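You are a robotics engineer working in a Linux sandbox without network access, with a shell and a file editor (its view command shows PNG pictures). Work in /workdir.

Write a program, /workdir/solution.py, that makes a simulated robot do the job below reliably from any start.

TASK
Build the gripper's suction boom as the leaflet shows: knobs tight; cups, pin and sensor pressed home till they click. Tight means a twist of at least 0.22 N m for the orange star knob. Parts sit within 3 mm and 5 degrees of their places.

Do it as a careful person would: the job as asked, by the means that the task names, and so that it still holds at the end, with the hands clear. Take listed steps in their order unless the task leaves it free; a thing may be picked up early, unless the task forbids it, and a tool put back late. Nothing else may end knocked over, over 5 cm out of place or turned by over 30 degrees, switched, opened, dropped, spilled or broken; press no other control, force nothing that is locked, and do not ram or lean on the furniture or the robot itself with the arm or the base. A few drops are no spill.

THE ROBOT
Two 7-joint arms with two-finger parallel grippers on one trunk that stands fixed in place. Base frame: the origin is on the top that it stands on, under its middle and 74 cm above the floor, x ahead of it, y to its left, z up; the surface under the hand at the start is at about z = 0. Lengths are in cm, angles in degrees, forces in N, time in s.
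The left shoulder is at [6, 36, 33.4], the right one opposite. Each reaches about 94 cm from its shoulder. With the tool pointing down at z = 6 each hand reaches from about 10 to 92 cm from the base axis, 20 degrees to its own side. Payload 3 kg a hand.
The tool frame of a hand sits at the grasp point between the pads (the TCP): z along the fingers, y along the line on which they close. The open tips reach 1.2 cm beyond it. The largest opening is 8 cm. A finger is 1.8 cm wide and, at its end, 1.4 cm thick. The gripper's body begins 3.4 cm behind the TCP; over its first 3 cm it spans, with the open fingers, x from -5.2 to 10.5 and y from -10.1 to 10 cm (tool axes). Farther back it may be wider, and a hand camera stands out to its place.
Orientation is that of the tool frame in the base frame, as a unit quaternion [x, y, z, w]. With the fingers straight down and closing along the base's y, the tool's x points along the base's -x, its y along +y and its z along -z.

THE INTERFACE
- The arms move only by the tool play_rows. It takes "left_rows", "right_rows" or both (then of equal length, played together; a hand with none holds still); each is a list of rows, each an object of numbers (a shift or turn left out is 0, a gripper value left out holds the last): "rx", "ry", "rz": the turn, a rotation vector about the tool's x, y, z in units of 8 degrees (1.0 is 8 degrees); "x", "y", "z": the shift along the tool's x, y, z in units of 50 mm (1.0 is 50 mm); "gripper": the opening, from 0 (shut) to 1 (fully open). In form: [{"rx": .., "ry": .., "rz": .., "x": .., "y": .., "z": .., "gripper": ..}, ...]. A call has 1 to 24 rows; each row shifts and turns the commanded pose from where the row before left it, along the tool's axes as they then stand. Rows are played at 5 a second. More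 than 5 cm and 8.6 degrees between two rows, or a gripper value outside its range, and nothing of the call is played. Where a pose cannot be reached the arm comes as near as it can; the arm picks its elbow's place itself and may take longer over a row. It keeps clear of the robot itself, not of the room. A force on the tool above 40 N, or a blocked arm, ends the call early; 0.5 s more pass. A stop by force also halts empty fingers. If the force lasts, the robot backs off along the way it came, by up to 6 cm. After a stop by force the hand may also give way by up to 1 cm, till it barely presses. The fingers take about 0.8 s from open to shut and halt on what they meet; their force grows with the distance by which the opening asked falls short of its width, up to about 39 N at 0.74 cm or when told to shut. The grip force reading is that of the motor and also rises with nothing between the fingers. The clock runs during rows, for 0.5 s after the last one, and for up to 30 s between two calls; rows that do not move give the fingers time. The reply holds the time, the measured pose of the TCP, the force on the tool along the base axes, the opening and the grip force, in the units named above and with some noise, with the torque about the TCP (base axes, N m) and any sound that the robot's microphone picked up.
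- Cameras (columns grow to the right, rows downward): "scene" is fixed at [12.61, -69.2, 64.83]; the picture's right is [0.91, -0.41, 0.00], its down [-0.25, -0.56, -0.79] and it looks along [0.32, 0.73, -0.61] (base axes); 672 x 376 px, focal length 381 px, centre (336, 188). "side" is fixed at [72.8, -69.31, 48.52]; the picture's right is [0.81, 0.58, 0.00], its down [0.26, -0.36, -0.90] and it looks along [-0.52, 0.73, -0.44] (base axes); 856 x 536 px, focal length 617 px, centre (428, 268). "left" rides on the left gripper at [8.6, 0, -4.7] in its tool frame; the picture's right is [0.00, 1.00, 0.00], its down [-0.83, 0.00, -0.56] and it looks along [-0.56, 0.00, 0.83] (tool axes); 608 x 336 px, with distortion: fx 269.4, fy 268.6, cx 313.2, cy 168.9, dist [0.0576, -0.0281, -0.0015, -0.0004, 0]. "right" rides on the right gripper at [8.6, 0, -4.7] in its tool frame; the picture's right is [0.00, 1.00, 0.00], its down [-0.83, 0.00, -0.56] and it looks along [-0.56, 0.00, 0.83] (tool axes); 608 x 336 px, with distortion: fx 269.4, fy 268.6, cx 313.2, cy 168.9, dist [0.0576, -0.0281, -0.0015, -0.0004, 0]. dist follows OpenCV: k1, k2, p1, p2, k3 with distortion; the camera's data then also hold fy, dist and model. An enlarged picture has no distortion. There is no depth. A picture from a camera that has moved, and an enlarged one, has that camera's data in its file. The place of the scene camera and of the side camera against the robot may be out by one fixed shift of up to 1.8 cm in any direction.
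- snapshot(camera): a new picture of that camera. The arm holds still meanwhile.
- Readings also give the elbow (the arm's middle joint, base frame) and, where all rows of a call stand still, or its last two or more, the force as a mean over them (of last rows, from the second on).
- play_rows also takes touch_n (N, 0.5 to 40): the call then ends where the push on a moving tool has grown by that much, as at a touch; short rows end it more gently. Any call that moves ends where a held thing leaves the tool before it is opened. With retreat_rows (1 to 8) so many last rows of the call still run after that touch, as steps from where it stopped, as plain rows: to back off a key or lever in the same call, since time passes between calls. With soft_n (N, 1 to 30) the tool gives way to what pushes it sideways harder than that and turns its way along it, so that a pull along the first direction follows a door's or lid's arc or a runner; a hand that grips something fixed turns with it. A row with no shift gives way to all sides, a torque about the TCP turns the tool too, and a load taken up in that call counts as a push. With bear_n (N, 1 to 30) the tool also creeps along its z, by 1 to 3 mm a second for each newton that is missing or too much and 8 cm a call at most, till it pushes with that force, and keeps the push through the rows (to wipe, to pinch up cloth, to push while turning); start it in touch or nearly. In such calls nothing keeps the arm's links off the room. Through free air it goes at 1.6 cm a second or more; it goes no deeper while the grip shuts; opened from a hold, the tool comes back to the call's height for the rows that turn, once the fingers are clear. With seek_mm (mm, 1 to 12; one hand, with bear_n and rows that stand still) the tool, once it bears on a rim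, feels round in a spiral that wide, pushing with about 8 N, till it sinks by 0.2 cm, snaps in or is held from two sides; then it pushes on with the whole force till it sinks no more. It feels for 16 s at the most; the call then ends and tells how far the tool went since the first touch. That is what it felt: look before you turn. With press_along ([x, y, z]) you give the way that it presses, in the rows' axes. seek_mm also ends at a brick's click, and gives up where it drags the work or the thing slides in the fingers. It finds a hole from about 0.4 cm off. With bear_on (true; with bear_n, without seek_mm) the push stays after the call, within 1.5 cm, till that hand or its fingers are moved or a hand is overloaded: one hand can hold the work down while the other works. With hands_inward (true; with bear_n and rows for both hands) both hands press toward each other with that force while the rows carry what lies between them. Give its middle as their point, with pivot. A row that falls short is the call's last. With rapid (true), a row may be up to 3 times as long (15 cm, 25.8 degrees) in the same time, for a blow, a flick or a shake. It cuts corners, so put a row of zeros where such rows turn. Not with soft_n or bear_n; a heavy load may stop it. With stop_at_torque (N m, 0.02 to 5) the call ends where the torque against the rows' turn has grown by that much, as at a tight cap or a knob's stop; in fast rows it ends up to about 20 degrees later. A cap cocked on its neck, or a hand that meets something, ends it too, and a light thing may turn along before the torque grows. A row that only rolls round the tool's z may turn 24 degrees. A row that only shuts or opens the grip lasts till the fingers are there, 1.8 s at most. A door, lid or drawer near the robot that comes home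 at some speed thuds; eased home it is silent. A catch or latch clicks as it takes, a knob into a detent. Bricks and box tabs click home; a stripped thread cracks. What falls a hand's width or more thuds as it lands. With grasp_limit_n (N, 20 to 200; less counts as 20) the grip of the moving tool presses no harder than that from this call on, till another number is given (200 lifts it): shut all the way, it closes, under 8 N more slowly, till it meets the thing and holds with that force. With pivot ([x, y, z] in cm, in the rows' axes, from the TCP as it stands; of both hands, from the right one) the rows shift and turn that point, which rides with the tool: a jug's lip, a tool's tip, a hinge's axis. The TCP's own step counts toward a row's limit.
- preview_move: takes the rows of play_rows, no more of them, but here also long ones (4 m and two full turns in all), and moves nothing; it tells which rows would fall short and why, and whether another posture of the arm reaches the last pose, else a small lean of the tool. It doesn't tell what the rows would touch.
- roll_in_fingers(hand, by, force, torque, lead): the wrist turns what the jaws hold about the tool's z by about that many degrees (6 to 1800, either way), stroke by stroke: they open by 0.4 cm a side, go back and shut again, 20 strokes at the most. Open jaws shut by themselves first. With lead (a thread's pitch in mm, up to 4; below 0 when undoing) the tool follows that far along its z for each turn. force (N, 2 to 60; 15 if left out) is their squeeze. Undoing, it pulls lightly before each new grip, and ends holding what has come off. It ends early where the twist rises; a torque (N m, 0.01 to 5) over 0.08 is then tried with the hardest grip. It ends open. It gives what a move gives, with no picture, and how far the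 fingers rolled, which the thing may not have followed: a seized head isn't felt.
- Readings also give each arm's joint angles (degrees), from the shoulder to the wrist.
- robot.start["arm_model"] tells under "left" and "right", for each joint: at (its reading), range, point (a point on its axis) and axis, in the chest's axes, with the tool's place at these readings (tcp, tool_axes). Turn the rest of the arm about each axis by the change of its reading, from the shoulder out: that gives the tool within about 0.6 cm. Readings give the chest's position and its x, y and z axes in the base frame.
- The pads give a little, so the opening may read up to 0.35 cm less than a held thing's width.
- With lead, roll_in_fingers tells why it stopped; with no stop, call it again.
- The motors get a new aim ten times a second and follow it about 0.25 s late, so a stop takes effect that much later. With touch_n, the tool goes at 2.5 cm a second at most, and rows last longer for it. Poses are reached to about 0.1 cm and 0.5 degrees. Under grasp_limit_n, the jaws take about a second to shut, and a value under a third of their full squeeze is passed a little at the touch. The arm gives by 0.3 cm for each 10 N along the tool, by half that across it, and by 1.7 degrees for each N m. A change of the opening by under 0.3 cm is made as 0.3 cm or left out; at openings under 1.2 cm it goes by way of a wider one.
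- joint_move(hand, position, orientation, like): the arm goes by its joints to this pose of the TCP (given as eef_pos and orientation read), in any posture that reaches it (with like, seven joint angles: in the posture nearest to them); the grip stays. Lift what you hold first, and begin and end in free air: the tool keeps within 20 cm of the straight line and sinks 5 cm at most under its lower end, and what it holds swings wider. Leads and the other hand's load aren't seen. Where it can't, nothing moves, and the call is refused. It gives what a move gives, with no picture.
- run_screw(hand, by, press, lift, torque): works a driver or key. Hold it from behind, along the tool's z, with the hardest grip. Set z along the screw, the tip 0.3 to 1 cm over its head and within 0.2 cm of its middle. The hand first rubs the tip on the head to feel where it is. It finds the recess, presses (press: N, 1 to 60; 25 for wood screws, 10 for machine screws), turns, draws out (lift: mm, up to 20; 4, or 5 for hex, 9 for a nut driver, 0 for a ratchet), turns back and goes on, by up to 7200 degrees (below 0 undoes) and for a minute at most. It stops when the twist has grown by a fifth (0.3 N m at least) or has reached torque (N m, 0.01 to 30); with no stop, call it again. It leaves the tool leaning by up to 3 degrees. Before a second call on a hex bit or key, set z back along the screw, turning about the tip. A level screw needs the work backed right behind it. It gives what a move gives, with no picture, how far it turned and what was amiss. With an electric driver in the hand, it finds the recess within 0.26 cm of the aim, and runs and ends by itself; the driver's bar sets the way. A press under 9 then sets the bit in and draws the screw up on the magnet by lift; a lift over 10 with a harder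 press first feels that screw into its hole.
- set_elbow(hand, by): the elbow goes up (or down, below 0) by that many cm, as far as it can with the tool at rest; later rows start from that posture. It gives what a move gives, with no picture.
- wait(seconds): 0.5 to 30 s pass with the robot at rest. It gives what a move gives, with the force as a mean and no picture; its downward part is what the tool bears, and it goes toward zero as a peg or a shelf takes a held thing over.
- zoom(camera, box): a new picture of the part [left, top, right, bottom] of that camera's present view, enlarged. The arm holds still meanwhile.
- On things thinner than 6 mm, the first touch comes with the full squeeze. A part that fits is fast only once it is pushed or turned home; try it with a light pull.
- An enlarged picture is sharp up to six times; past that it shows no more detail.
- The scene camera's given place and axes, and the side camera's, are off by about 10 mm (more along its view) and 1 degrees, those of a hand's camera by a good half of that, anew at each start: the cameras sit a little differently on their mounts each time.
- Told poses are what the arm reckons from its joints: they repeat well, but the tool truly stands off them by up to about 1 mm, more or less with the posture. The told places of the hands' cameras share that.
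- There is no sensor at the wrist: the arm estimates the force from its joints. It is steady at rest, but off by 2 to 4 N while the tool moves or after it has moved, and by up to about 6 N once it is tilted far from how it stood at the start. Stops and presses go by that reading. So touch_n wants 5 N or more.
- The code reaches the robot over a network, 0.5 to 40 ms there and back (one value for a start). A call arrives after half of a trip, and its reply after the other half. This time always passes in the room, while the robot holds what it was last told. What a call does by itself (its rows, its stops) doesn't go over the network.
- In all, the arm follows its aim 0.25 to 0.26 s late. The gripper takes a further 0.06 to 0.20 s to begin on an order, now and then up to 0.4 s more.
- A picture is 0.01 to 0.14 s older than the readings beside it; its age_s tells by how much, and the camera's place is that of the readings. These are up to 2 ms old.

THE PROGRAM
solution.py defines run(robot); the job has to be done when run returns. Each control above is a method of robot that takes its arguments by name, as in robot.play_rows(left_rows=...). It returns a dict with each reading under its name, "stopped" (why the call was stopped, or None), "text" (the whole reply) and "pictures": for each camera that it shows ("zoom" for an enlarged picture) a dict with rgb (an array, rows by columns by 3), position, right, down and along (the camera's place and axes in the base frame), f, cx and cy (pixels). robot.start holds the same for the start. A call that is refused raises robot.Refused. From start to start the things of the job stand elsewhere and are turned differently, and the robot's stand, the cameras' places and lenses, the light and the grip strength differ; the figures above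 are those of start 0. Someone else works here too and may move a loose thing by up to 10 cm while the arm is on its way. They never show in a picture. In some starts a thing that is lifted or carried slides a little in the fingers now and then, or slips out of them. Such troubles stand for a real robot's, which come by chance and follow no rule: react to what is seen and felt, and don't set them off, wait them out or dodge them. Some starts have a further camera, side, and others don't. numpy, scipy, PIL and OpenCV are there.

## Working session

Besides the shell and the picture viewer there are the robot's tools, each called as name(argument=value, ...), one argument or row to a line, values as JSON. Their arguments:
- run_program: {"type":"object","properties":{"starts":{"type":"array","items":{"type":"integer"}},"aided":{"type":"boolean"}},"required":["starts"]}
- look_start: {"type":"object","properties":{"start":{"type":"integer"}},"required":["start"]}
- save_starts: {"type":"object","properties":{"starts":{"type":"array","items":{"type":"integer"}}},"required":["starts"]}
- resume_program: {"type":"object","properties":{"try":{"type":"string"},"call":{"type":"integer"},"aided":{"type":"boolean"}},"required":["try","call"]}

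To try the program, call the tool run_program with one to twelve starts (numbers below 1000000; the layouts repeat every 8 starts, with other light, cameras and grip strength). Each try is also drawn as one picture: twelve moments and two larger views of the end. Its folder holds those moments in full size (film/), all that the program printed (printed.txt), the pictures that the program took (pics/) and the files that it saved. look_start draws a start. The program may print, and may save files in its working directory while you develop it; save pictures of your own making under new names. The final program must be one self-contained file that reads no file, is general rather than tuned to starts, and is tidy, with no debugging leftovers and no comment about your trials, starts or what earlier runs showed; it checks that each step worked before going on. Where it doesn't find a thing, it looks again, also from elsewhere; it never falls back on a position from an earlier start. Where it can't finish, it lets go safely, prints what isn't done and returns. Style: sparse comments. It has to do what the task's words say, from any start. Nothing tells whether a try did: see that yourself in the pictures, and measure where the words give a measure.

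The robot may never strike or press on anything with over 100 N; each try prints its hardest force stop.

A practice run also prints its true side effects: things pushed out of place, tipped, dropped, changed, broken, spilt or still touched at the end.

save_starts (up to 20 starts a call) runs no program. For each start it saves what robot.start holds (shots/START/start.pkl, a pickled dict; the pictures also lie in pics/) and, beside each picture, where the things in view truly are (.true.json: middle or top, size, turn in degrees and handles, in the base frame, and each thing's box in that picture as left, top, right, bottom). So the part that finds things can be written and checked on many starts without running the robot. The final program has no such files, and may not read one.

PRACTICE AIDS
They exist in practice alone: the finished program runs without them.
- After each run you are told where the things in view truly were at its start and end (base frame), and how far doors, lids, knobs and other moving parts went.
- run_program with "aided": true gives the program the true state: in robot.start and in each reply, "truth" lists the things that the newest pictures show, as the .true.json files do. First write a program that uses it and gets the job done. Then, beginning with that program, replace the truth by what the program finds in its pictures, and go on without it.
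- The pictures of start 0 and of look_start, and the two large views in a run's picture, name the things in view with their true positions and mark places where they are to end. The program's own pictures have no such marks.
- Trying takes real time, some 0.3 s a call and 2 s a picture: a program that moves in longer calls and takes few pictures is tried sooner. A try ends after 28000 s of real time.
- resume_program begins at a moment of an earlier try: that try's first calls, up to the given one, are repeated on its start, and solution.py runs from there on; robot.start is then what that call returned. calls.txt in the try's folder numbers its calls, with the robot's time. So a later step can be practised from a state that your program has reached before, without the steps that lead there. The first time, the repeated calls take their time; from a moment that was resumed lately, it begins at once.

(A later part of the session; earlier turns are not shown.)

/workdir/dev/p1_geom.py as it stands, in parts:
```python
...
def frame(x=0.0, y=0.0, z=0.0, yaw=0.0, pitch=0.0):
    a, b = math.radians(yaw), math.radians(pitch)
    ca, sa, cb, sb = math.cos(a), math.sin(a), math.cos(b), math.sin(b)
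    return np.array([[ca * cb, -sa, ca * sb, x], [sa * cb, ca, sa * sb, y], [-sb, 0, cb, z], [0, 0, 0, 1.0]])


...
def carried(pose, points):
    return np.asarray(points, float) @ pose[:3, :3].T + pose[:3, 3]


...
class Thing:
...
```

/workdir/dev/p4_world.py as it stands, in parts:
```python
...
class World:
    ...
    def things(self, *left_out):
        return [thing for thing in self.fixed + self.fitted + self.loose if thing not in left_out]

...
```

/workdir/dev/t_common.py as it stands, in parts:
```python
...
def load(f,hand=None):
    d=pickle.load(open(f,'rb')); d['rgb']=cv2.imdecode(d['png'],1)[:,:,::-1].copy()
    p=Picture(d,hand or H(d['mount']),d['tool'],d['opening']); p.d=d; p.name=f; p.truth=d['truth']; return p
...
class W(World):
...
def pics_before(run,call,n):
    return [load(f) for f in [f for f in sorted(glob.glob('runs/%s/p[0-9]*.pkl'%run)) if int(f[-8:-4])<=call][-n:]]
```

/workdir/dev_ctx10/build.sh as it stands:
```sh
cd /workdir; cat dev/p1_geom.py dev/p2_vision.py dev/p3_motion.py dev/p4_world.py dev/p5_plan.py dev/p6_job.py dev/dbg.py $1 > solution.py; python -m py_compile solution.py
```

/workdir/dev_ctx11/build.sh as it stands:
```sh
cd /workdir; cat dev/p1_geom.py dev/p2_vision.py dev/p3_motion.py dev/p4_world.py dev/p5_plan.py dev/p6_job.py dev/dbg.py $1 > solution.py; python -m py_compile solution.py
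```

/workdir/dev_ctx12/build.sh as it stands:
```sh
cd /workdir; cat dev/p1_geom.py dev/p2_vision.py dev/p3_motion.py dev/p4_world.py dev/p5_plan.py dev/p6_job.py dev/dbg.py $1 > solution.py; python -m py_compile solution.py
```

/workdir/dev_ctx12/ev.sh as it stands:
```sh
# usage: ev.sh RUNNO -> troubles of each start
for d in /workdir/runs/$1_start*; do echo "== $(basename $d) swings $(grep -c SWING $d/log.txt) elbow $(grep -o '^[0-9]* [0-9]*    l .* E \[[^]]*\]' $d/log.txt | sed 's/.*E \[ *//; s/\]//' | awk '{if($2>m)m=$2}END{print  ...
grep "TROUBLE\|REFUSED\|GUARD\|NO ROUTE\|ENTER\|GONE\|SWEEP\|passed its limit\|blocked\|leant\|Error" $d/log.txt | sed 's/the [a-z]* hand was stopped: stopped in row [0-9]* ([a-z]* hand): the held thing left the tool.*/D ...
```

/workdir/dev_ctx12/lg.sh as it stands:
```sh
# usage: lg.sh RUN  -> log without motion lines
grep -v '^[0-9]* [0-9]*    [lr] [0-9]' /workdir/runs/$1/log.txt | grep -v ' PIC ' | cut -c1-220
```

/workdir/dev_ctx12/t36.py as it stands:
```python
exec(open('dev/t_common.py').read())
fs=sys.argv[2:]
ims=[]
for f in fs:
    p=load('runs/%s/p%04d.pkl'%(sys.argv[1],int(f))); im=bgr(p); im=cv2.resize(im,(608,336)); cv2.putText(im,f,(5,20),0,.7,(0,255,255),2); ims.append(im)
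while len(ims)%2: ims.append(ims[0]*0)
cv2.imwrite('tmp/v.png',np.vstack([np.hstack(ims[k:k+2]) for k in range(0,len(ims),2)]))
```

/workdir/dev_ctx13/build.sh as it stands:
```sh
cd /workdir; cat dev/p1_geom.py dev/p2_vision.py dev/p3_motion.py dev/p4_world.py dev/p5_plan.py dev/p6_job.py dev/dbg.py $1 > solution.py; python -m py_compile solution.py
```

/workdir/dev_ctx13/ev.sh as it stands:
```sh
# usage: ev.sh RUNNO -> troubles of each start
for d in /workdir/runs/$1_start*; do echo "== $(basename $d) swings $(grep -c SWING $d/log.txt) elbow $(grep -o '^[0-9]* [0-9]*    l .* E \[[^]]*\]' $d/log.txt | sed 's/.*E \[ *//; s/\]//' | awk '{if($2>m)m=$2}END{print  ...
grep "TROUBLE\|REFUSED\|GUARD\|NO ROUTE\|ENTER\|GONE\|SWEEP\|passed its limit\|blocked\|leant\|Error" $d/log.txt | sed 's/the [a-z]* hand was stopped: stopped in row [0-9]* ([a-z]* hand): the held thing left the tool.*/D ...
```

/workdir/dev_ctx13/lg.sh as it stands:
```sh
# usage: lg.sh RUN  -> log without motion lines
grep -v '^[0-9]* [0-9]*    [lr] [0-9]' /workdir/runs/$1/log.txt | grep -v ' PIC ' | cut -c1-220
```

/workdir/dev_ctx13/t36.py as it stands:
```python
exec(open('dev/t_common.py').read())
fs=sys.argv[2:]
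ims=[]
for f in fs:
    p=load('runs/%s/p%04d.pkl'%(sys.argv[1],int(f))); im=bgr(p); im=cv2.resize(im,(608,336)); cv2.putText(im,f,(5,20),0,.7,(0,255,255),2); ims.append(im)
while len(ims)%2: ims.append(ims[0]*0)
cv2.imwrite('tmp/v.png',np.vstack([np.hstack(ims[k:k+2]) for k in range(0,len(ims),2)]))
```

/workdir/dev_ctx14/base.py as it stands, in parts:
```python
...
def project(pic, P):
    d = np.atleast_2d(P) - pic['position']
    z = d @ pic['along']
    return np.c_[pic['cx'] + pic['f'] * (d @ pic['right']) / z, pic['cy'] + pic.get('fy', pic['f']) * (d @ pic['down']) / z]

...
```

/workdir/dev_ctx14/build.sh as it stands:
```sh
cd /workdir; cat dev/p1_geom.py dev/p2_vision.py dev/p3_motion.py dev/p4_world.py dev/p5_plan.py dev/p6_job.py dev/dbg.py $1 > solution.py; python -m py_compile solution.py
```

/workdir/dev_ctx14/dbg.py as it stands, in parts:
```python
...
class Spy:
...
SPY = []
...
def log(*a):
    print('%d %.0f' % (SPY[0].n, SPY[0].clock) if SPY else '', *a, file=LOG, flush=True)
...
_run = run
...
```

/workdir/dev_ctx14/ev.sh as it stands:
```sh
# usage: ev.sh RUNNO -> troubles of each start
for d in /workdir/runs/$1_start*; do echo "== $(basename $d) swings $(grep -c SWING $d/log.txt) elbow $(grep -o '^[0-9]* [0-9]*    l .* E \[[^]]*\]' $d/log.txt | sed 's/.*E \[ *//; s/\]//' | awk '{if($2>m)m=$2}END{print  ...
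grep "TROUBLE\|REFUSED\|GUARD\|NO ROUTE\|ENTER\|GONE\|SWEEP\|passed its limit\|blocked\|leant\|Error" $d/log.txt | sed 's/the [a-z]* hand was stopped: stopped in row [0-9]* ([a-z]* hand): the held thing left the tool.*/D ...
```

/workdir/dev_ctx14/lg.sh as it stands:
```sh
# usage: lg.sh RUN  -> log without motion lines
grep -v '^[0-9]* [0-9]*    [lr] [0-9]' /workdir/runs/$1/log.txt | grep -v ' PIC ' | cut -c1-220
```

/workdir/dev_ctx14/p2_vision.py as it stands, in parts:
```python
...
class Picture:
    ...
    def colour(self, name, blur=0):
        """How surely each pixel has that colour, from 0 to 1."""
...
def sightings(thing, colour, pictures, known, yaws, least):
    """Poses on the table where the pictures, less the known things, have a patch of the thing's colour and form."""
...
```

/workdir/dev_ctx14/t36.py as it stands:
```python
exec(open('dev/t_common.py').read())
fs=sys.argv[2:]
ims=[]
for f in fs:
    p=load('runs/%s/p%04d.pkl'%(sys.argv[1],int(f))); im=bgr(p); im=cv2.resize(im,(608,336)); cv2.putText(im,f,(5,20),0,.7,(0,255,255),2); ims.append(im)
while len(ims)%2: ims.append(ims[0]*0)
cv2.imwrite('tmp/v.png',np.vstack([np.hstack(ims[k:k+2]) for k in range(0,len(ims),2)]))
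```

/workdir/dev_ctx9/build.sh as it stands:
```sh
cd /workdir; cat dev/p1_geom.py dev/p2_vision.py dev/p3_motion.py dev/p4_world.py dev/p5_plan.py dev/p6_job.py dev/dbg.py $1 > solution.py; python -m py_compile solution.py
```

View /workdir/tmp/v.png

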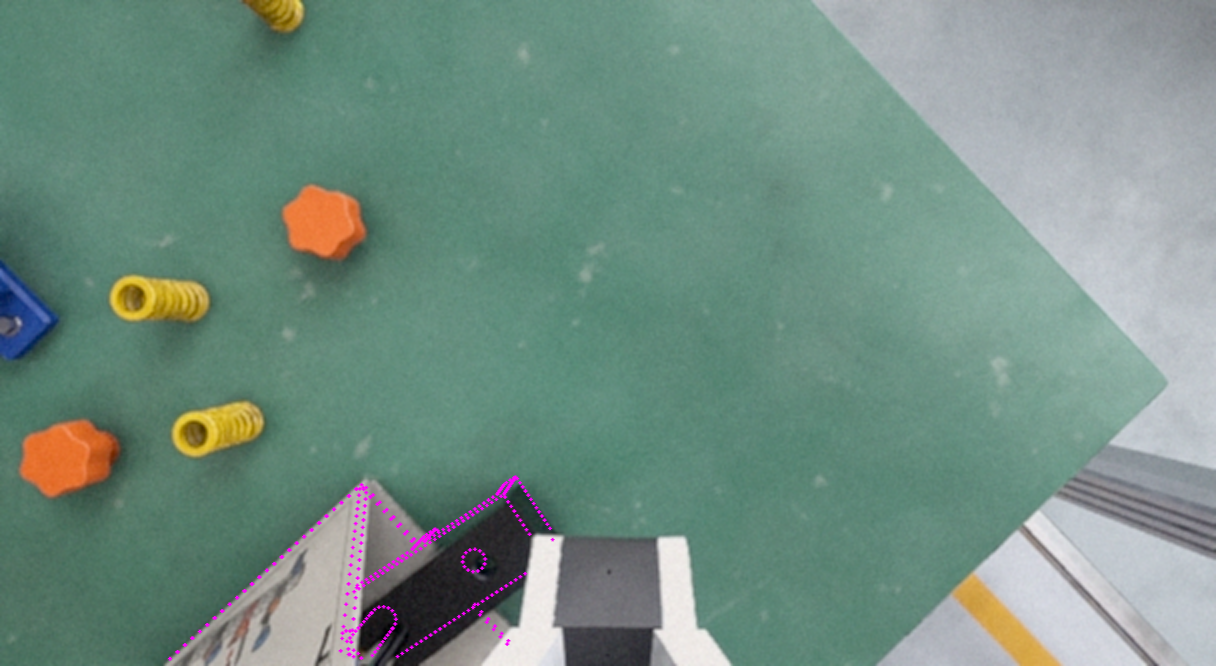

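```bash
cd /workdir && sh dev/build.sh && sed -n 655,664p runs/050_start93/calls.txt | cut -c1-150
```

```text
655 1007.8 s play_rows
656 1009.1 s play_rows
657 1009.2 s preview_move
658 1011.0 s play_rows
659 1012.1 s play_rows
660 1012.1 s preview_move
661 1013.2 s play_rows
662 1013.3 s preview_move
663 1015.6 s play_rows
664 1015.6 s zoom
```

resume_program(
  try="050_start93",
  call=661,
  aided=true,
)

```text
start 93: the program crashed; ended at 1013 s after 0 calls; force stops 0; side effects: none; picture: runs/051_start93/film.png
truly, at the start (base frame, cm): black cup arm middle [17.7, 21.8, 3.7], turned -59.0 degrees; yellow stem spring middle [39.2, 21.0, 1.7], turned -70.0 degrees; black cup arm middle [30.6, 22.5, 3.7], turned -90.0 degrees; yellow stem spring middle [45.6, 18.6, 1.7], turned -88.0 degrees; black cup arm middle [35.7, 40.3, 3.7], turned -96.0 degrees; yellow stem spring middle [32.1, 34.8, 1.7], turned -59.0 degrees; red locator block middle [28.1, -38.5, 1.5], turned -96.0 degrees; blue bellows cup middle [43.0, -29.0, 2.9], turned -90.0 degrees; blue bellows cup middle [43.0, -37.0, 2.9], turned -90.0 degrees; blue bellows cup middle [43.0, -45.0, 2.9], turned -90.0 degrees; tall locating pin middle [26.0, -47.0, 5.6], turned -90.0 degrees; orange-tipped sensor middle [32.0, -47.0, 4.6], turned -90.0 degrees; orange star knob middle [41.5, 12.4, 1.2], turned -113.0 degrees; orange star knob middle [37.1, -4.5, 1.2], turned -93.0 degrees; orange star knob middle [43.2, 2.2, 1.2], turned -56.0 degrees; orange star knob middle [43.5, -9.4, 1.2], turned -110.0 degrees
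truly, at the end (base frame, cm): black cup arm middle [58.9, 21.5, 3.9], turned 173.0 degrees; yellow stem spring middle [39.2, 21.0, 1.7], turned -70.0 degrees; black cup arm middle [27.7, -12.5, 8.9], turned 90.0 degrees; yellow stem spring middle [45.6, 18.6, 1.7], turned -88.0 degrees; black cup arm middle [32.3, 9.5, 8.9], turned -90.0 degrees; yellow stem spring middle [32.1, 34.8, 1.7], turned -59.0 degrees; red locator block middle [28.1, -38.5, 1.5], turned -96.0 degrees; blue bellows cup middle [43.0, -29.0, 2.9], turned -90.0 degrees; blue bellows cup middle [43.0, -37.0, 2.9], turned -90.0 degrees; blue bellows cup middle [43.0, -45.0, 2.9], turned -90.0 degrees; tall locating pin middle [26.0, -47.0, 5.6], turned -90.0 degrees; orange-tipped sensor middle [32.0, -47.0, 4.6], turned -90.0 degrees; orange star knob middle [41.5, 12.4, 1.2], turned -113.0 degrees; orange star knob middle [18.0, 7.1, 1.2], turned 110.0 degrees; orange star knob middle [42.1, 29.2, 1.2], turned 90.0 degrees; orange star knob middle [43.5, -9.4, 1.2], turned -110.0 degrees
Traceback (most recent call last):
  File "solution.py", line 2673, in run
    _run(robot)
    ~~~~^^^^^^^
  File "solution.py", line 2596, in run
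    job = Job(robot)
  File "solution.py", line 1849, in __init__
    self.hands = [Hand(robot, 'left'), Hand(robot, 'right')]
                  ~~~~^^^^^^^^^^^^^^^
  File "solution.py", line 695, in __init__
    self.lens = robot.start['pictures'][side]
                ~~~~~~~~~~~~~~~~~~~~~~~^^^^^^
KeyError: 'left'
```

```bash
cd /workdir && sed -n '/^class Hand/,/def play/p' dev/p3_motion.py; grep -l "start" dev/x*.py; ls shots | head -30
```

```text
class Hand:
    def __init__(self, robot, side):
        self.robot, self.side = robot, side
        self.outward = 1 if side == 'left' else -1
        self.reply = robot.start
        self.model = {name: np.array(robot.start['arm_model'][side][name], float)
                      for name in ('at', 'range', 'point', 'axis', 'tcp', 'tool_axes')}
        self.chest = frame(*robot.start['chest position'])
        shoulders = {name: carried(self.chest, robot.start['arm_model'][name]['point'][0]) for name in ('left', 'right')}
        self.shoulder = shoulders.pop(side).tolist()
        self.neighbour = (shoulders.popitem()[1] + SHOULDER_BULGE).tolist()
        self.lens = robot.start['pictures'][side]
        self.told_mount = inverse(self.pose) @ pose_of(self.lens['position'], axes_of(self.lens))
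        self.mount = self.told_mount
        self.commanded = self.pose
        self.load = self.origin = self.look = self.held_width = None
        self.sounds, self.bumped, self.elbow_limit = [], False, math.inf

    def reading(self, name):
        return self.reply[f'{self.side}_{name}']

    @property
    def pose(self):
        return pose_of(self.reading('eef_pos'), Rotation.from_quat(self.reading('orientation')).as_matrix())

    @property
    def opening(self):
        return self.reading('opening')

    @property
    def joints(self):
        return np.array(self.reading('joint angles'), float)

    @property
    def aim(self):
        """The commanded pose; the load moves with it."""
        return self.commanded

    @aim.setter
    def aim(self, pose):
        if self.load:
            self.load.pose = pose @ inverse(self.commanded) @ self.load.pose
        self.commanded = pose

    def rows(self, poses):
        """Rows to the poses, in the steps of 0.01 cm and 0.01 degrees that the robot takes, and the pose where they end."""
        rows, end = [], self.aim
        for pose in poses:
            step = np.r_[carried(inverse(end), pose[:3, 3]), turn_between(end, pose)].round(2)
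            rows.append(dict(zip(('x', 'y', 'z', 'rx', 'ry', 'rz'), (step / (5, 5, 5, 8, 8, 8)).tolist())))
            end = end @ twist(step)
        return rows, end

    def play(self, poses, opening=None, rest=1, **options):
dev/x12.py
dev/x15.py
dev/x3.py
0
1
10
11
12
13
14
15
2
3
4
5
6
7
8
9
```

```bash
cd /workdir && cat dev/x12.py | head -40; python - <<'EOF'
import pickle
d=pickle.load(open('/workdir/runs/050_start93/p0664.pkl','rb')); print({k:v for k,v in d.items() if k not in('png','truth')})
s=pickle.load(open('/workdir/shots/5/start.pkl','rb')); print(s.keys()); print({k:v for k,v in s['pictures']['left'].items() if k!='rgb'})
EOF
sed -n '/def picture/,/def /p' dev/p3_motion.py
```

```text
def run(robot):
    robot = Spy(robot); SPY.append(robot); job = Job(robot); L, R = job.hands; rng = np.random.default_rng(1); D = []
    job.park(R)
    def J(): return np.array(L.reading('joint angles'))
    for n in range(70):
        while True:
            goal = L.from_polar(rng.uniform(24, 62), rng.uniform(-62, 15), rng.uniform(30, 55), rng.uniform(-150, 60), rng.normal(0, 8), rng.normal(0, 15))
            if max(map(L.strain, L.arc(L.aim, goal))) < 2 and L.reaches(L.arc(L.aim, goal)): break
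        way = through([L.aim, *L.arc(L.aim, goal)], 4.0); k = 0
        while k < len(way):
            m = int(rng.choice([3, 6, 12, 24])); q0, a0 = J(), L.aim; rest = int(rng.choice([0, 2]))
            ok = L.play(way[k:k + m], rest=rest); D.append(('rows', q0, a0, way[k:k + m], rest, J(), L.pose, L.reading('elbow'), ok)); k += m
            if not ok: break
        if n % 7 == 3:
            q0 = J(); L.play([L.aim] * 15); D.append(('still', q0, J()))
        if abs(J()[2]) > 20 or L.reading('elbow')[1] > 50:
            q0, t0, p0 = J(), robot.clock, L.pose; like = q0 + np.array([q0[2], 0, -q0[2], 0, 0, 0, 0]); like[4] = 0
            try:
                L.reply = robot.joint_move(hand='left', position=L.reading('eef_pos'), orientation=L.reading('orientation'), like=like.tolist())
                log('JM', q0, like, J(), robot.clock - t0, gap(p0, L.pose), L.reply['text'][:200].replace('\n', ' '))
                L.aim = L.pose; D.append(('jm', q0, like, J()))
            except robot.Refused as e: log('JM refused', q0, e)
    pickle.dump((robot.start['arm_model'], robot.start['chest position'], D), open('ik.pkl', 'wb'))
{'f': 270.3, 'cx': np.float64(311.6), 'cy': np.float64(166.5), 'side': 'left', 'tool': array([[-5.88414760e-01,  7.04289816e-01, -3.97169896e-01,
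         5.88200000e+01],
       [ 5.84614289e-01,  7.09911729e-01,  3.92748609e-01,
         3.24000000e+01],
       [ 5.58564413e-01, -1.09211782e-03, -8.29460430e-01,
         1.90300000e+01],
       [ 0.00000000e+00,  0.00000000e+00,  0.00000000e+00,
         1.00000000e+00]]), 'opening': 0.0, 'mount': array([[ 1.73038018e-02, -8.20558153e-01, -5.71301055e-01,
         9.13046478e+00],
       [ 9.99848752e-01,  1.32027335e-02,  1.13207809e-02,
         1.06869191e-01],
       [-1.74662349e-03, -5.71410539e-01,  8.20662504e-01,
        -4.70979987e+00],
       [ 0.00000000e+00,  0.00000000e+00,  0.00000000e+00,
         1.00000000e+00]]), 'told': array([[-4.83230375e-04, -8.27000718e-01, -5.62200657e-01,
         8.55000000e+00],
       [ 9.99999715e-01, -7.25410591e-04,  2.07550169e-04,
         0.00000000e+00],
       [-5.79470450e-04, -5.62200397e-01,  8.27000833e-01,
        -4.63000000e+00],
       [ 0.00000000e+00,  0.00000000e+00,  0.00000000e+00,
         1.00000000e+00]]), 'load': None}
dict_keys(['stopped', 'text', 'clock', 'left_eef_pos', 'left_orientation', 'left_wrist_force', 'left_torque', 'left_opening', 'left_grip_force', 'left_joint angles', 'left_elbow', 'right_eef_pos', 'right_orientation', 'right_wrist_force', 'right_torque', 'right_opening', 'right_grip_force', 'right_joint angles', 'right_elbow', 'chest position', 'chest axes', 'pictures', 'arm_model'])
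{'position': array([41.53, 11.17, 40.1 ]), 'right': array([-1.5e-03,  1.0e+00,  1.0e-04]), 'down': array([0.8265, 0.0012, 0.563 ]), 'along': array([ 0.563 ,  0.0009, -0.8265]), 'f': 269.4, 'cx': 313.2, 'cy': 168.9, 'fy': 268.6, 'dist': array([ 0.0576, -0.0281, -0.0015, -0.0004,  0.    ]), 'model': 'radial', 'age_s': 0.025}
    def picture(self, things=None, border=1.0):
        """A picture of the things, enlarged, or of the whole view."""
        size = np.array(self.lens['rgb'].shape[1::-1], float)
        middle, half = size / 2, size / 2
        if things:
            local = carried(inverse(self.pose @ self.mount), np.vstack([thing.points(1.0) for thing in things]))
            depth = np.maximum(local[:, 2:], 3.0)
            pixels = local[:, :2] / depth * self.lens['f'] + (self.lens['cx'], self.lens['cy'])
            pad = border * self.lens['f'] / np.median(depth)
            low, high = np.clip([pixels.min(0) - pad, pixels.max(0) + pad], 0, size)
            half = size / 2 * np.clip(((high - low) / size).max(), 0.2, 1)
            middle = np.clip((low + high) / 2, half, size - half)
        reply = self.robot.zoom(camera=self.side, box=np.r_[middle - half, middle + half].round().astype(int).tolist())
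        data = reply['pictures']['zoom']
        tool = pose_of(self.reading('eef_pos'), axes_of(data) @ self.told_mount[:3, :3].T)
        return Picture(data, self, tool, self.opening)

    def viewing(self, point, span, yaw, tilt=-CAMERA_TILT):
```

```bash
cd /workdir && python - <<'EOF'
import pickle,json,numpy as np
s=pickle.load(open('shots/5/start.pkl','rb'))
am=json.loads(json.dumps(s['arm_model'],default=lambda a:np.asarray(a).tolist()))
open('dev/x16.py','w').write('''
# resume harness: completes robot.start
def run(robot):
    robot = Spy(robot); SPY.append(robot)
    pictures = {side: robot.snapshot(camera=side)['pictures'][side] for side in ('left', 'right')}
    robot.start = {**robot.start, 'pictures': pictures, 'arm_model': %r}
    robot.start.setdefault('chest position', [0, 0.01, 33.41])
    _run(robot); log('END', time.process_time())
'''%am)
EOF
sh dev/build.sh dev/x16.py
```

```text
(no output)
```

resume_program(
  try="050_start93",
  call=661,
  aided=true,
)

```text
start 93: the program ran to its end; ended at 3710 s after 1572 calls; force stops 0; side effects: none; picture: runs/052_start93/film.png
truly, at the start (base frame, cm): black cup arm middle [17.7, 21.8, 3.7], turned -59.0 degrees; yellow stem spring middle [39.2, 21.0, 1.7], turned -70.0 degrees; black cup arm middle [30.6, 22.5, 3.7], turned -90.0 degrees; yellow stem spring middle [45.6, 18.6, 1.7], turned -88.0 degrees; black cup arm middle [35.7, 40.3, 3.7], turned -96.0 degrees; yellow stem spring middle [32.1, 34.8, 1.7], turned -59.0 degrees; red locator block middle [28.1, -38.5, 1.5], turned -96.0 degrees; blue bellows cup middle [43.0, -29.0, 2.9], turned -90.0 degrees; blue bellows cup middle [43.0, -37.0, 2.9], turned -90.0 degrees; blue bellows cup middle [43.0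, -45.0, 2.9], turned -90.0 degrees; tall locating pin middle [26.0, -47.0, 5.6], turned -90.0 degrees; orange-tipped sensor middle [32.0, -47.0, 4.6], turned -90.0 degrees; orange star knob middle [41.5, 12.4, 1.2], turned -113.0 degrees; orange star knob middle [37.1, -4.5, 1.2], turned -93.0 degrees; orange star knob middle [43.2, 2.2, 1.2], turned -56.0 degrees; orange star knob middle [43.5, -9.4, 1.2], turned -110.0 degrees
truly, at the end (base frame, cm): black cup arm middle [32.3, -23.5, 8.9], turned -90.0 degrees; yellow stem spring middle [25.1, -12.5, 9.9], turned -114.0 degrees; black cup arm middle [27.7, -12.5, 8.9], turned 90.0 degrees; yellow stem spring middle [35.0, 9.4, 9.9], turned -77.0 degrees; black cup arm middle [32.3, 9.5, 8.9], turned -90.0 degrees; yellow stem spring middle [35.0, -23.5, 9.9], turned 48.0 degrees; red locator block middle [30.0, -1.5, 6.7], turned -90.0 degrees; blue bellows cup middle [35.0, -23.5, 13.7], turned -75.0 degrees; blue bellows cup middle [25.0, -12.5, 13.7], turned -45.0 degrees; blue bellows cup middle [35.0, 9.5, 13.7], turned -30.0 degrees; tall locating pin middle [25.0, -1.4, 12.2], turned 15.0 degrees; orange-tipped sensor middle [35.0, -1.5, 11.2], turned 13.0 degrees; orange star knob middle [30.0, -23.5, 9.4], turned -131.0 degrees; orange star knob middle [30.0, -12.5, 9.4], turned -91.0 degrees; orange star knob middle [30.0, 9.5, 9.4], turned -92.0 degrees; orange star knob middle [30.0, -1.5, 9.4], turned -137.0 degrees
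The boom is built.
```

```bash
cd /workdir && sh dev/ev.sh 052 130 50; sh dev/lg.sh 052_start93 | grep -v "LAST\|NOTE\|SWING\|truth\|STROKE" | awk '$1>80 && $1<420' | cut -c1-190 | head -70
```

```text
== 052_start93 swings 23 elbow 45 1572 3710 END 358.673394431
93 1153 ENTER arm [ 28.04 -12.48   7.56] Step(kind='arm', stud=3, place=(0, -5.5, 5.2, 180)) True
234 1431 ENTER arm [32.    9.46  7.56] Step(kind='arm', stud=1, place=(0, 16.5, 5.2, 0)) True
281 1528 GONE knob [41.55 12.43  0.    7.71  0.  ]
281 1528 GONE knob [ 42.06  29.23   0.   -29.81   0.  ]
281 1528 GONE spring [45.55 18.63  0.    0.    0.  ]
320 1629 ENTER knob [41.57 12.44  1.25] None False
328 1645 ENTER knob [42.11 29.21  1.25] None False
335 1663 ENTER spring [45.61 18.6   1.61] None False
382 1740 ENTER arm [59.01 21.55  2.36] None False
386 1758 SWEEP arm right 35 0.4 [59.01 21.55  2.36] -> [61.   23.07  2.36] lean 30 [48.38 25.94  4.38] [55.42 28.5   4.38]
446 1865 ENTER arm [60.25 22.98  2.36] None False
506 1929 TROUBLE the right hand cannot get at the arm
1272 3291 TROUBLE DROP
1288 3308 ENTER spring [34.47 -6.22  1.  ] None False
1320 3359 ENTER spring [38.06 28.97  1.  ] None False
1355 3416 ENTER spring [40.44 28.27  1.61] None False
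81 1110 CAL left 64.2525484944524 [ 0.09 -0.43 -0.37] [-0.66  0.62 -0.82] [29.99 -7.    0.   -0.    0.  ]
81 1110 rack [ 45.83  -9.54   0.   179.09   0.  ] (0.0785020809403329, 0.0693036465492868, 432.38)
81 1110 rack [ 37.04  11.91   0.   -12.4    0.  ] (0.08894220785226173, 0.19406983078876824, 269.62)
81 1110 rack [  21.16    9.1     0.   -147.92    0.  ] (0.0717330574008379, 0.0474596742577098, 424.58000000000004)
81 1110 block [ 28.08 -38.54   0.    -6.28   0.  ] [  0.43   0.8  272.31] True
81 1110 cup [ 42.98 -45.02   0.8    0.     0.  ] [  0.44   0.96 115.56] True
81 1110 cup [ 43.   -37.03   0.8    0.     0.  ] [  0.52   0.96 105.84] True
81 1110 cup [ 43.  -29.    0.8   0.    0. ] [  0.47   0.9  115.74] True
81 1110 knob [43.53 -9.45  0.   10.09  0.  ] [ 0.5   0.98 49.65] True
81 1110 knob [ 18.01   7.09   0.   -10.14   0.  ] [ 0.52  0.86 51.9 ] True
81 1110 knob [41.55 12.43  0.    7.71  0.  ] [ 0.51  0.76 48.9 ] True
81 1110 knob [ 42.06  29.23   0.   -29.81   0.  ] [ 0.51  0.99 51.  ] True
81 1110 spring [39.21 20.96  0.    0.    0.  ] [ 0.39  0.97 66.6 ] True
81 1110 spring [32.08 34.77  0.    0.    0.  ] [ 0.37  0.97 66.15] True
81 1110 spring [45.55 18.63  0.    0.    0.  ] [ 0.41  0.98 66.6 ] True
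81 1110 arm [56.51 21.22  0.   31.75  0.  ] [  0.07   0.64 141.18] True
81 1110 arm [56.59 20.42  0.   15.59  0.  ] [  0.08   0.69 130.  ] True
81 1110 arm [ 59.22  23.63   0.   -97.68   0.  ] [  0.18   0.71 134.16] True
81 1110 arm [ 26.94 -46.97   0.     0.04   0.  ] [  0.17   0.57 242.06] True
87 1140 LEADS arm [(0.75, [28.0, -12.5, 7.6], 0), (0.55, [30.5, -15.8, 1.8], 90), (0.53, [25.7, -14.6, 2.4], 0), (0.51, [28.0, -12.1, 9.4], 0), (0.51, [28.0, -11.3, 8.8], 90), (0.43, [27.6, 
93 1153 RECOGNISE arm [ 28.04 -12.48   7.56] [179.94   0.  ] [  0.42   0.96 133.12]
93 1153 ENTER arm [ 28.04 -12.48   7.56] Step(kind='arm', stud=3, place=(0, -5.5, 5.2, 180)) True
99 1165 SHIFTED [ 30.19 -17.96   0.    89.96   0.  ] [ 30.19 -24.96   0.    90.05   0.  ] [ 0.14  0.01 68.64] [ 0.18  0.15 48.1 ]
99 1165 ASKEW [ 28.15 -26.21   1.77  87.78  45.5 ] [ 0.32  0.37 22.88] False
99 1165 RECOGNISE arm [ 30.19 -22.97   2.36] [90.05  0.  ] [ 0.18  0.15 48.1 ]
106 1182 ASKEW [ 29.33 -11.5    1.95  -8.08  33.39] [0. 0. 0.] False
106 1182 RECOGNISE arm [ 31.73 -12.28   2.36] [-1.03  0.  ] [ 0.2   0.26 16.64]
112 1195 ASKEW [ 26.03 -11.74   2.64  -7.71  84.45] [ 0.69  0.95 15.6 ] False
112 1195 RECOGNISE arm [ 27.34 -13.76   1.8 ] [ 0.67 90.  ] [ 0.09  0.94 31.72]
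118 1214 ASKEW [ 28.39 -13.87  12.78 -92.57  87.89] [  0.26   0.77 121.42] True
118 1214 RECOGNISE arm [ 28.39 -11.59  14.85] [-92.57  87.89] [  0.26   0.77 121.42]
118 1214 LONG SHOT False 0
118 1214 LEADS sensor [(0.61, [44.4, -23.9, 1.0], 88), (0.47, [29.0, 5.5, 10.7], 0), (0.3, [27.8, 8.6, 3.7], 0), (0.25, [27.1, 10.7, 3.7], 0)]
124 1234 ASKEW [ 42.69 -26.77   1.63  70.    52.05] [ 0.11  0.69 77.48] True
124 1234 RECOGNISE pin [ 44.17 -23.71   4.28] [70.   52.05] [ 0.11  0.69 77.48]
124 1234 LONG SHOT False 0
131 1247 ASKEW [  28.73    6.3    11.92 -167.15  157.59] [ 0.07  0.99 57.73] False
131 1247 RECOGNISE sensor [30.09  5.83  8.02] [179.83  92.1 ] [ 0.17  0.61 82.57]
131 1247 LONG SHOT False 0
138 1260 ASKEW [ 27.7    9.82   0.94 -44.88  77.95] [ 0.06  0.65 35.65] True
138 1260 RECOGNISE sensor [32.05 10.24  1.02] [-177.19   92.1 ] [ 0.11  1.   10.81]
144 1273 ASKEW [ 25.67   9.95   0.72 -86.73  89.06] [ 0.2   0.43 54.74] False
144 1273 RECOGNISE sensor [29.86 10.16  1.02] [-178.49   92.1 ] [ 0.09  0.16 46.23]
144 1273 LEADS pin [(0.51, [45.2, -24.8, 0.8], 88), (0.43, [31.3, 1.7, 4.5], 0), (0.28, [19.2, 5.5, 4.5], 0), (0.27, [31.0, 6.5, 4.5], 0), (0.26, [6.3, -14.7, 4.5], 0), (0.26, [29.3, 2.9, 11
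151 1290 ASKEW [ 43.05 -25.17   1.09 -85.19  16.9 ] [ 0.11  0.51 62.33] True
151 1290 RECOGNISE sensor [ 43.49 -26.16   4.62] [-85.19  16.9 ] [ 0.11  0.51 62.33]
157 1299 ASKEW [ 27.14  -0.32   1.52 125.5   98.79] [ 0.02  0.1  63.18] False
157 1299 RECOGNISE pin [31.33  1.59  0.83] [-178.8   92.5] [ 0.03  0.   21.58]
164 1315 ASKEW [17.56  4.95 -0.11  2.78  2.47] [ 0.13  1.   74.36] True
164 1315 RECOGNISE pin [17.85  5.    4.48] [7.75 0.  ] [ 0.1  1.  71.5]
170 1322 ASKEW [32.95  7.28  1.05 90.76 90.98] [ 0.09  0.51 44.62] True
170 1322 RECOGNISE sensor [29.34  7.14  1.02] [ 2.75 92.1 ] [ 0.09  0.5  45.54]
181 1349 ASKEW [  5.35 -15.04   0.15   6.86  12.44] [ 0.07  1.   84.76] True
181 1349 RECOGNISE pin [  6.2  -14.58   4.53] [ 6.86 12.44] [ 0.07  1.   84.76]
187 1359 ASKEW [ 28.71   3.38   7.2  -16.54  18.16] [ 0.12  1.   80.86] True
187 1359 RECOGNISE pin [29.45  2.19 11.46] [-16.54  18.16] [ 0.12  1.   80.86]
187 1359 LONG SHOT False 0
193 1369 ASKEW [ 27.13   9.47   0.64 -44.18  75.39] [ 0.04  0.53 31.05] True
193 1369 RECOGNISE sensor [30.12  9.27  1.02] [-179.49   92.1 ] [0.05 1.   7.59]
228 1410 rack [ 28.98 -46.97   0.     0.36   0.  ] (0.3051001599572264, 0.9153047183014787, 427.96000000000004)
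228 1410 LEADS arm [(0.7, [32.0, 9.5, 7.6], 0), (0.34, [56.8, 21.7, 1.8], 90), (0.29, [32.9, 11.1, 9.4], 0)]
234 1431 RECOGNISE arm [32.    9.46  7.56] [-0.1  0. ] [  0.38   0.88 138.84]
234 1431 ENTER arm [32.    9.46  7.56] Step(kind='arm', stud=1, place=(0, 16.5, 5.2, 0)) True
243 1456 ASKEW [ 58.67  22.05   2.25 176.51  68.47] [  0.12   0.63 144.3 ] True
243 1456 RECOGNISE arm [56.56 20.55  1.8 ] [176.3  90. ] [  0.14   0.65 125.06]
249 1474 ASKEW [29.11  8.19 10.25 90.02 91.56] [  0.13   0.76 169.26] True
249 1474 RECOGNISE arm [31.47 10.43 10.  ] [89.92 90.  ] [  0.12   0.76 166.4 ]
281 1528 GONE knob [41.55 12.43  0.    7.71  0.  ]
281 1528 GONE knob [ 42.06  29.23   0.   -29.81   0.  ]
281 1528 GONE spring [45.55 18.63  0.    0.    0.  ]
```

```bash
cd /workdir && sh dev/lg.sh 050_start93 | awk '$1<240' | grep "rack\|ENTER\|LEADS\|RECOG\|GONE" | cut -c1-200; python dev/t36.py 052_start93 281 278; grep -c " rack \[" runs/04[0-9]*/log.txt runs/050*/log.txt | grep -v ":1$" | tr '\n' ' '
```

```text
75 96 rack [39.44 -1.89  0.   47.42  0.  ] (0.06857195220412475, 0.08764843236560857, 432.12)
75 96 rack [ 38.89  -5.48   0.   -30.11   0.  ] (0.08611516744006895, 0.06708903997702505, 428.48)
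75 96 rack [ 40.18  -6.95   0.   -37.6    0.  ] (0.10020286459914157, 0.07197191107368425, 430.82)
81 131 LEADS sensor [(0.65, [44.3, -23.2, 1.0], 88), (0.42, [29.4, 3.3, 10.7], 0), (0.37, [36.5, -4.1, 3.7], 0), (0.36, [36.4, -4.1, 3.7], 0), (0.33, [36.2, -4.3, 3.7], 0), (0.32, [35.7, -4.6, 3.7], 0
87 142 RECOGNISE sensor [ 43.26 -25.09   1.59] [-89.66 100.1 ] [ 0.08  0.46 69.46]
93 155 RECOGNISE sensor [30.1   3.41  8.02] [-179.97   92.1 ] [ 0.15  0.62 81.19]
99 169 RECOGNISE pin [35.26 -4.48  7.58] [-78.87  94.8 ] [ 0.07  0.16 67.34]
105 182 RECOGNISE pin [33.53 -4.14  0.83] [-175.96   92.5 ] [ 0.08  0.02 27.04]
111 193 RECOGNISE pin [34.76 -4.04  6.67] [-128.35  103.13] [ 0.08  0.09 67.08]
121 212 RECOGNISE pin [35.25 -4.8   2.98] [-30.41  97.15] [ 0.07  0.01 63.18]
127 225 RECOGNISE sensor [32.28  9.76  1.02] [179.25  92.1 ] [0.11 1.   5.52]
127 225 LEADS pin [(0.38, [45.2, -24.5, 0.8], 88), (0.37, [36.6, -3.8, 4.5], 0), (0.37, [8.4, -17.3, 0.8], 88), (0.33, [27.7, 6.0, 4.5], 0), (0.31, [40.8, -0.2, 4.5], 0), (0.3, [35.3, -6.4, 4.5], 0)]
133 235 RECOGNISE sensor [ 43.75 -26.38   5.83] [-85.04  32.5 ] [ 0.12  0.24 69.92]
139 246 RECOGNISE sensor [35.22 -4.38  6.79] [-175.11   33.14] [ 0.15  0.32 78.43]
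146 261 RECOGNISE pin [  8.09 -17.34   0.83] [-151.62   92.5 ] [ 0.01  0.   85.02]
153 275 RECOGNISE pin [26.99  6.53  4.29] [-1.99 35.11] [ 0.11  1.   81.64]
159 283 RECOGNISE pin [42.76 -0.2   4.43] [-14.25   2.2 ] [ 0.13  1.   81.38]
159 283 ENTER pin [42.76 -0.2   4.43] None False
188 317 rack [31.17 13.73  0.   90.81  0.  ] (0.1380363964377146, 0.4646918585332424, 174.46)
188 317 LEADS sensor [(0.5, [74.3, 27.3, 3.7], 0), (0.48, [73.6, 27.0, 3.7], 0), (0.45, [32.0, -47.1, 3.7], 0), (0.44, [28.2, -48.0, 1.0], 88), (0.43, [30.6, -45.9, 1.0], 88), (0.37, [28.7, 10.1, 10.7
197 346 RECOGNISE sensor [77.72 26.62  3.74] [19.97 17.19] [ 0.17  0.57 81.65]
203 359 RECOGNISE sensor [77.58 26.49  4.07] [ 6.07 20.49] [ 0.18  0.61 79.81]
221 389 RECOGNISE pin [ 30.8  -47.34   0.83] [-1.79 92.5 ] [ 0.18  0.79 74.36]
231 404 RECOGNISE pin [ 29.61 -48.07   0.83] [-0.11 92.5 ] [ 0.12  0.94 83.98]
238 420 RECOGNISE pin [ 29.38 -45.84   0.83] [ 0.58 92.5 ] [ 0.1   0.93 80.86]
runs/050_start93/log.txt:5 Traceback (most recent call last):
  File "/workdir/dev/t36.py", line 5, in <module>
    p=load('runs/%s/p%04d.pkl'%(sys.argv[1],int(f))); im=bgr(p); im=cv2.resize(im,(608,336)); cv2.putText(im,f,(5,20),0,.7,(0,255,255),2); ims.append(im)
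  File "<string>", line 23, in load
FileNotFoundError: [Errno 2] No such file or directory: 'runs/052_start93/p0278.pkl'
```

View /workdir/tmp/v.png

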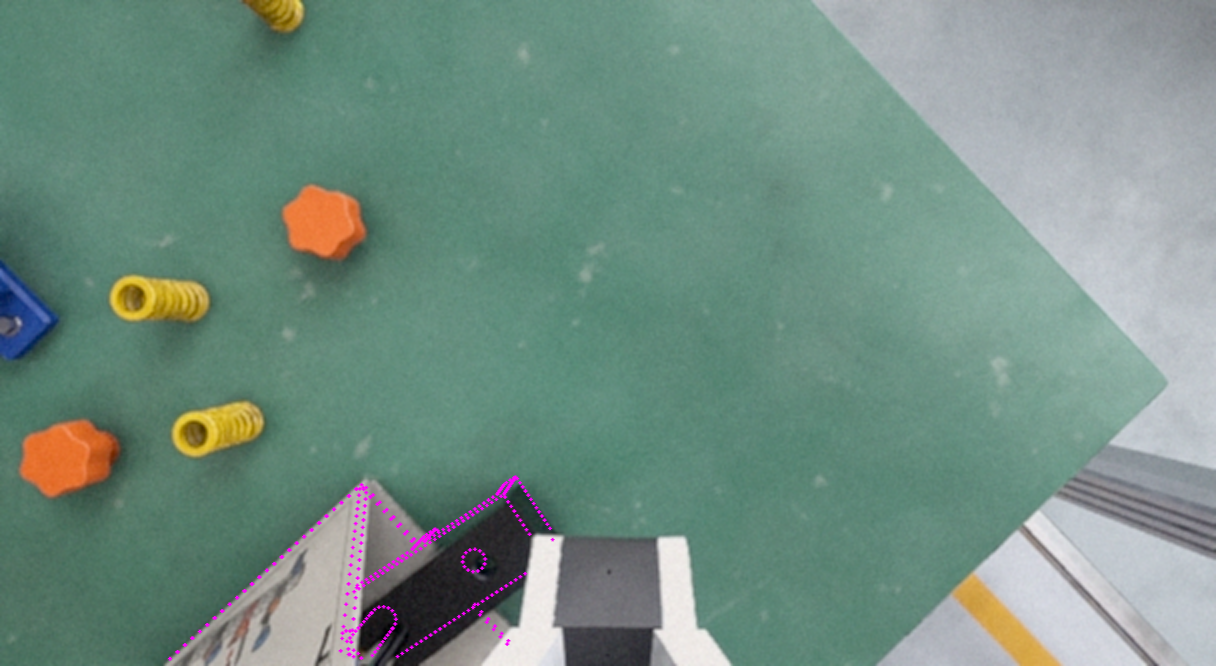

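```bash
cd /workdir && cat > dev/t45.py <<'EOF'
exec(open('dev/t_common.py').read())
for run in sys.argv[1:]:
    L=open('runs/%s/log.txt'%run).read().split('\n')
    n=int([l for l in L if ' CAL ' in l][-1].split()[0])
    P=pics_before(run,n,99)[:8]
    M={p.d['side']:p.d['mount'] for p in [load(f) for f in sorted(glob.glob('runs/%s/p[0-9]*.pkl'%run))[40::25]]}
    for p in P: p.hand.mount=M[p.d['side']]
    w=W(run,[]); w.fixed=[t for t in w.fixed if t.kind not in('rack','strip')]
    want=carried(w.boom.pose,(2,-40,0))
    S=sightings(Thing('sensor', frame(z=0.5)), 'orange', P, w.things(), [0], 0.1)
    print(run,[(round(s,2),'*' if math.dist(q[:2,3],want[:2])<1.5 else '') for s,q in S[:9]])
EOF
python dev/t45.py 050_start93 050_start86 050_start87 050_start88 050_start89 050_start90 050_start91 050_start92; grep PIC runs/052_start93/log.txt | awk '$1>250 && $1<=281' | awk '{print $1}' | tr '\n' ' '; python dev/t36.py 052_start93 $(grep PIC runs/052_start93/log.txt | awk '$1>250 && $1<=281' | awk '{print $1}' | tail -4)
```

```text
050_start93 [(0.41, ''), (0.37, ''), (0.34, ''), (0.32, ''), (0.29, ''), (0.28, ''), (0.26, ''), (0.26, ''), (0.25, '')]
050_start86 [(0.9, '*'), (0.36, ''), (0.34, ''), (0.33, ''), (0.33, ''), (0.32, ''), (0.32, ''), (0.32, ''), (0.27, '')]
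050_start87 [(0.78, '*'), (0.41, ''), (0.29, ''), (0.29, ''), (0.28, ''), (0.27, ''), (0.26, ''), (0.26, ''), (0.26, '')]
050_start88 [(0.69, '*'), (0.4, ''), (0.39, ''), (0.36, ''), (0.34, ''), (0.27, ''), (0.27, ''), (0.26, ''), (0.26, '')]
050_start89 [(0.88, '*'), (0.43, ''), (0.41, ''), (0.31, ''), (0.3, ''), (0.28, ''), (0.26, ''), (0.25, ''), (0.22, '')]
050_start90 [(0.82, '*'), (0.35, ''), (0.34, ''), (0.31, ''), (0.29, ''), (0.29, ''), (0.26, ''), (0.23, '')]
050_start91 [(0.88, '*'), (0.44, ''), (0.34, ''), (0.34, ''), (0.33, ''), (0.3, ''), (0.27, ''), (0.26, ''), (0.25, '')]
050_start92 [(0.87, '*'), (0.45, ''), (0.38, ''), (0.33, ''), (0.27, ''), (0.27, ''), (0.25, ''), (0.25, ''), (0.25, '')]
253 259 262 266 269 272 276 281 
```

View /workdir/tmp/v.png

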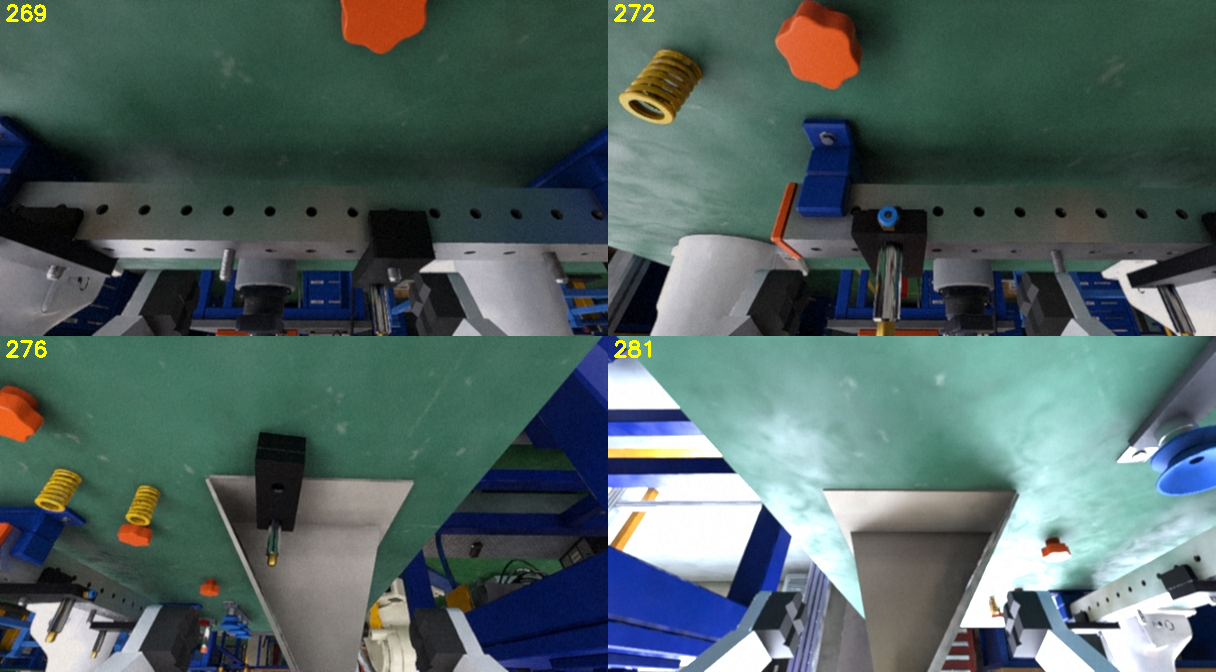

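```bash
cd /workdir && N=$(grep PIC runs/050_start93/log.txt | awk '{print $1}' | sed -n 5,8p); python dev/t36.py 050_start93 $N; python - <<'EOF'
import os; os.chdir('/workdir')
exec(open('dev/t_common.py').read())
for f in sorted(glob.glob('runs/050_start93/p[0-9]*.pkl'))[4:8]:
    p=load(f); u,v=p.project(np.array([32,-47,8.5])).round().astype(int)
    if 0<u<608 and 0<v<336: print(f,u,v,p.rgb[v-1:v+2,u-1:u+2].mean((0,1)),p.colour('orange')[v-6:v+7,u-6:u+7].sum())
EOF
```

```text
runs/050_start93/p0019.pkl 272 197 [251.889 211.444  75.333] 2.254322
runs/050_start93/p0022.pkl 271 99 [248.222 187.889  79.111] 20.211115
runs/050_start93/p0028.pkl 16 198 [209.333 188.333 118.444] 0.0
```

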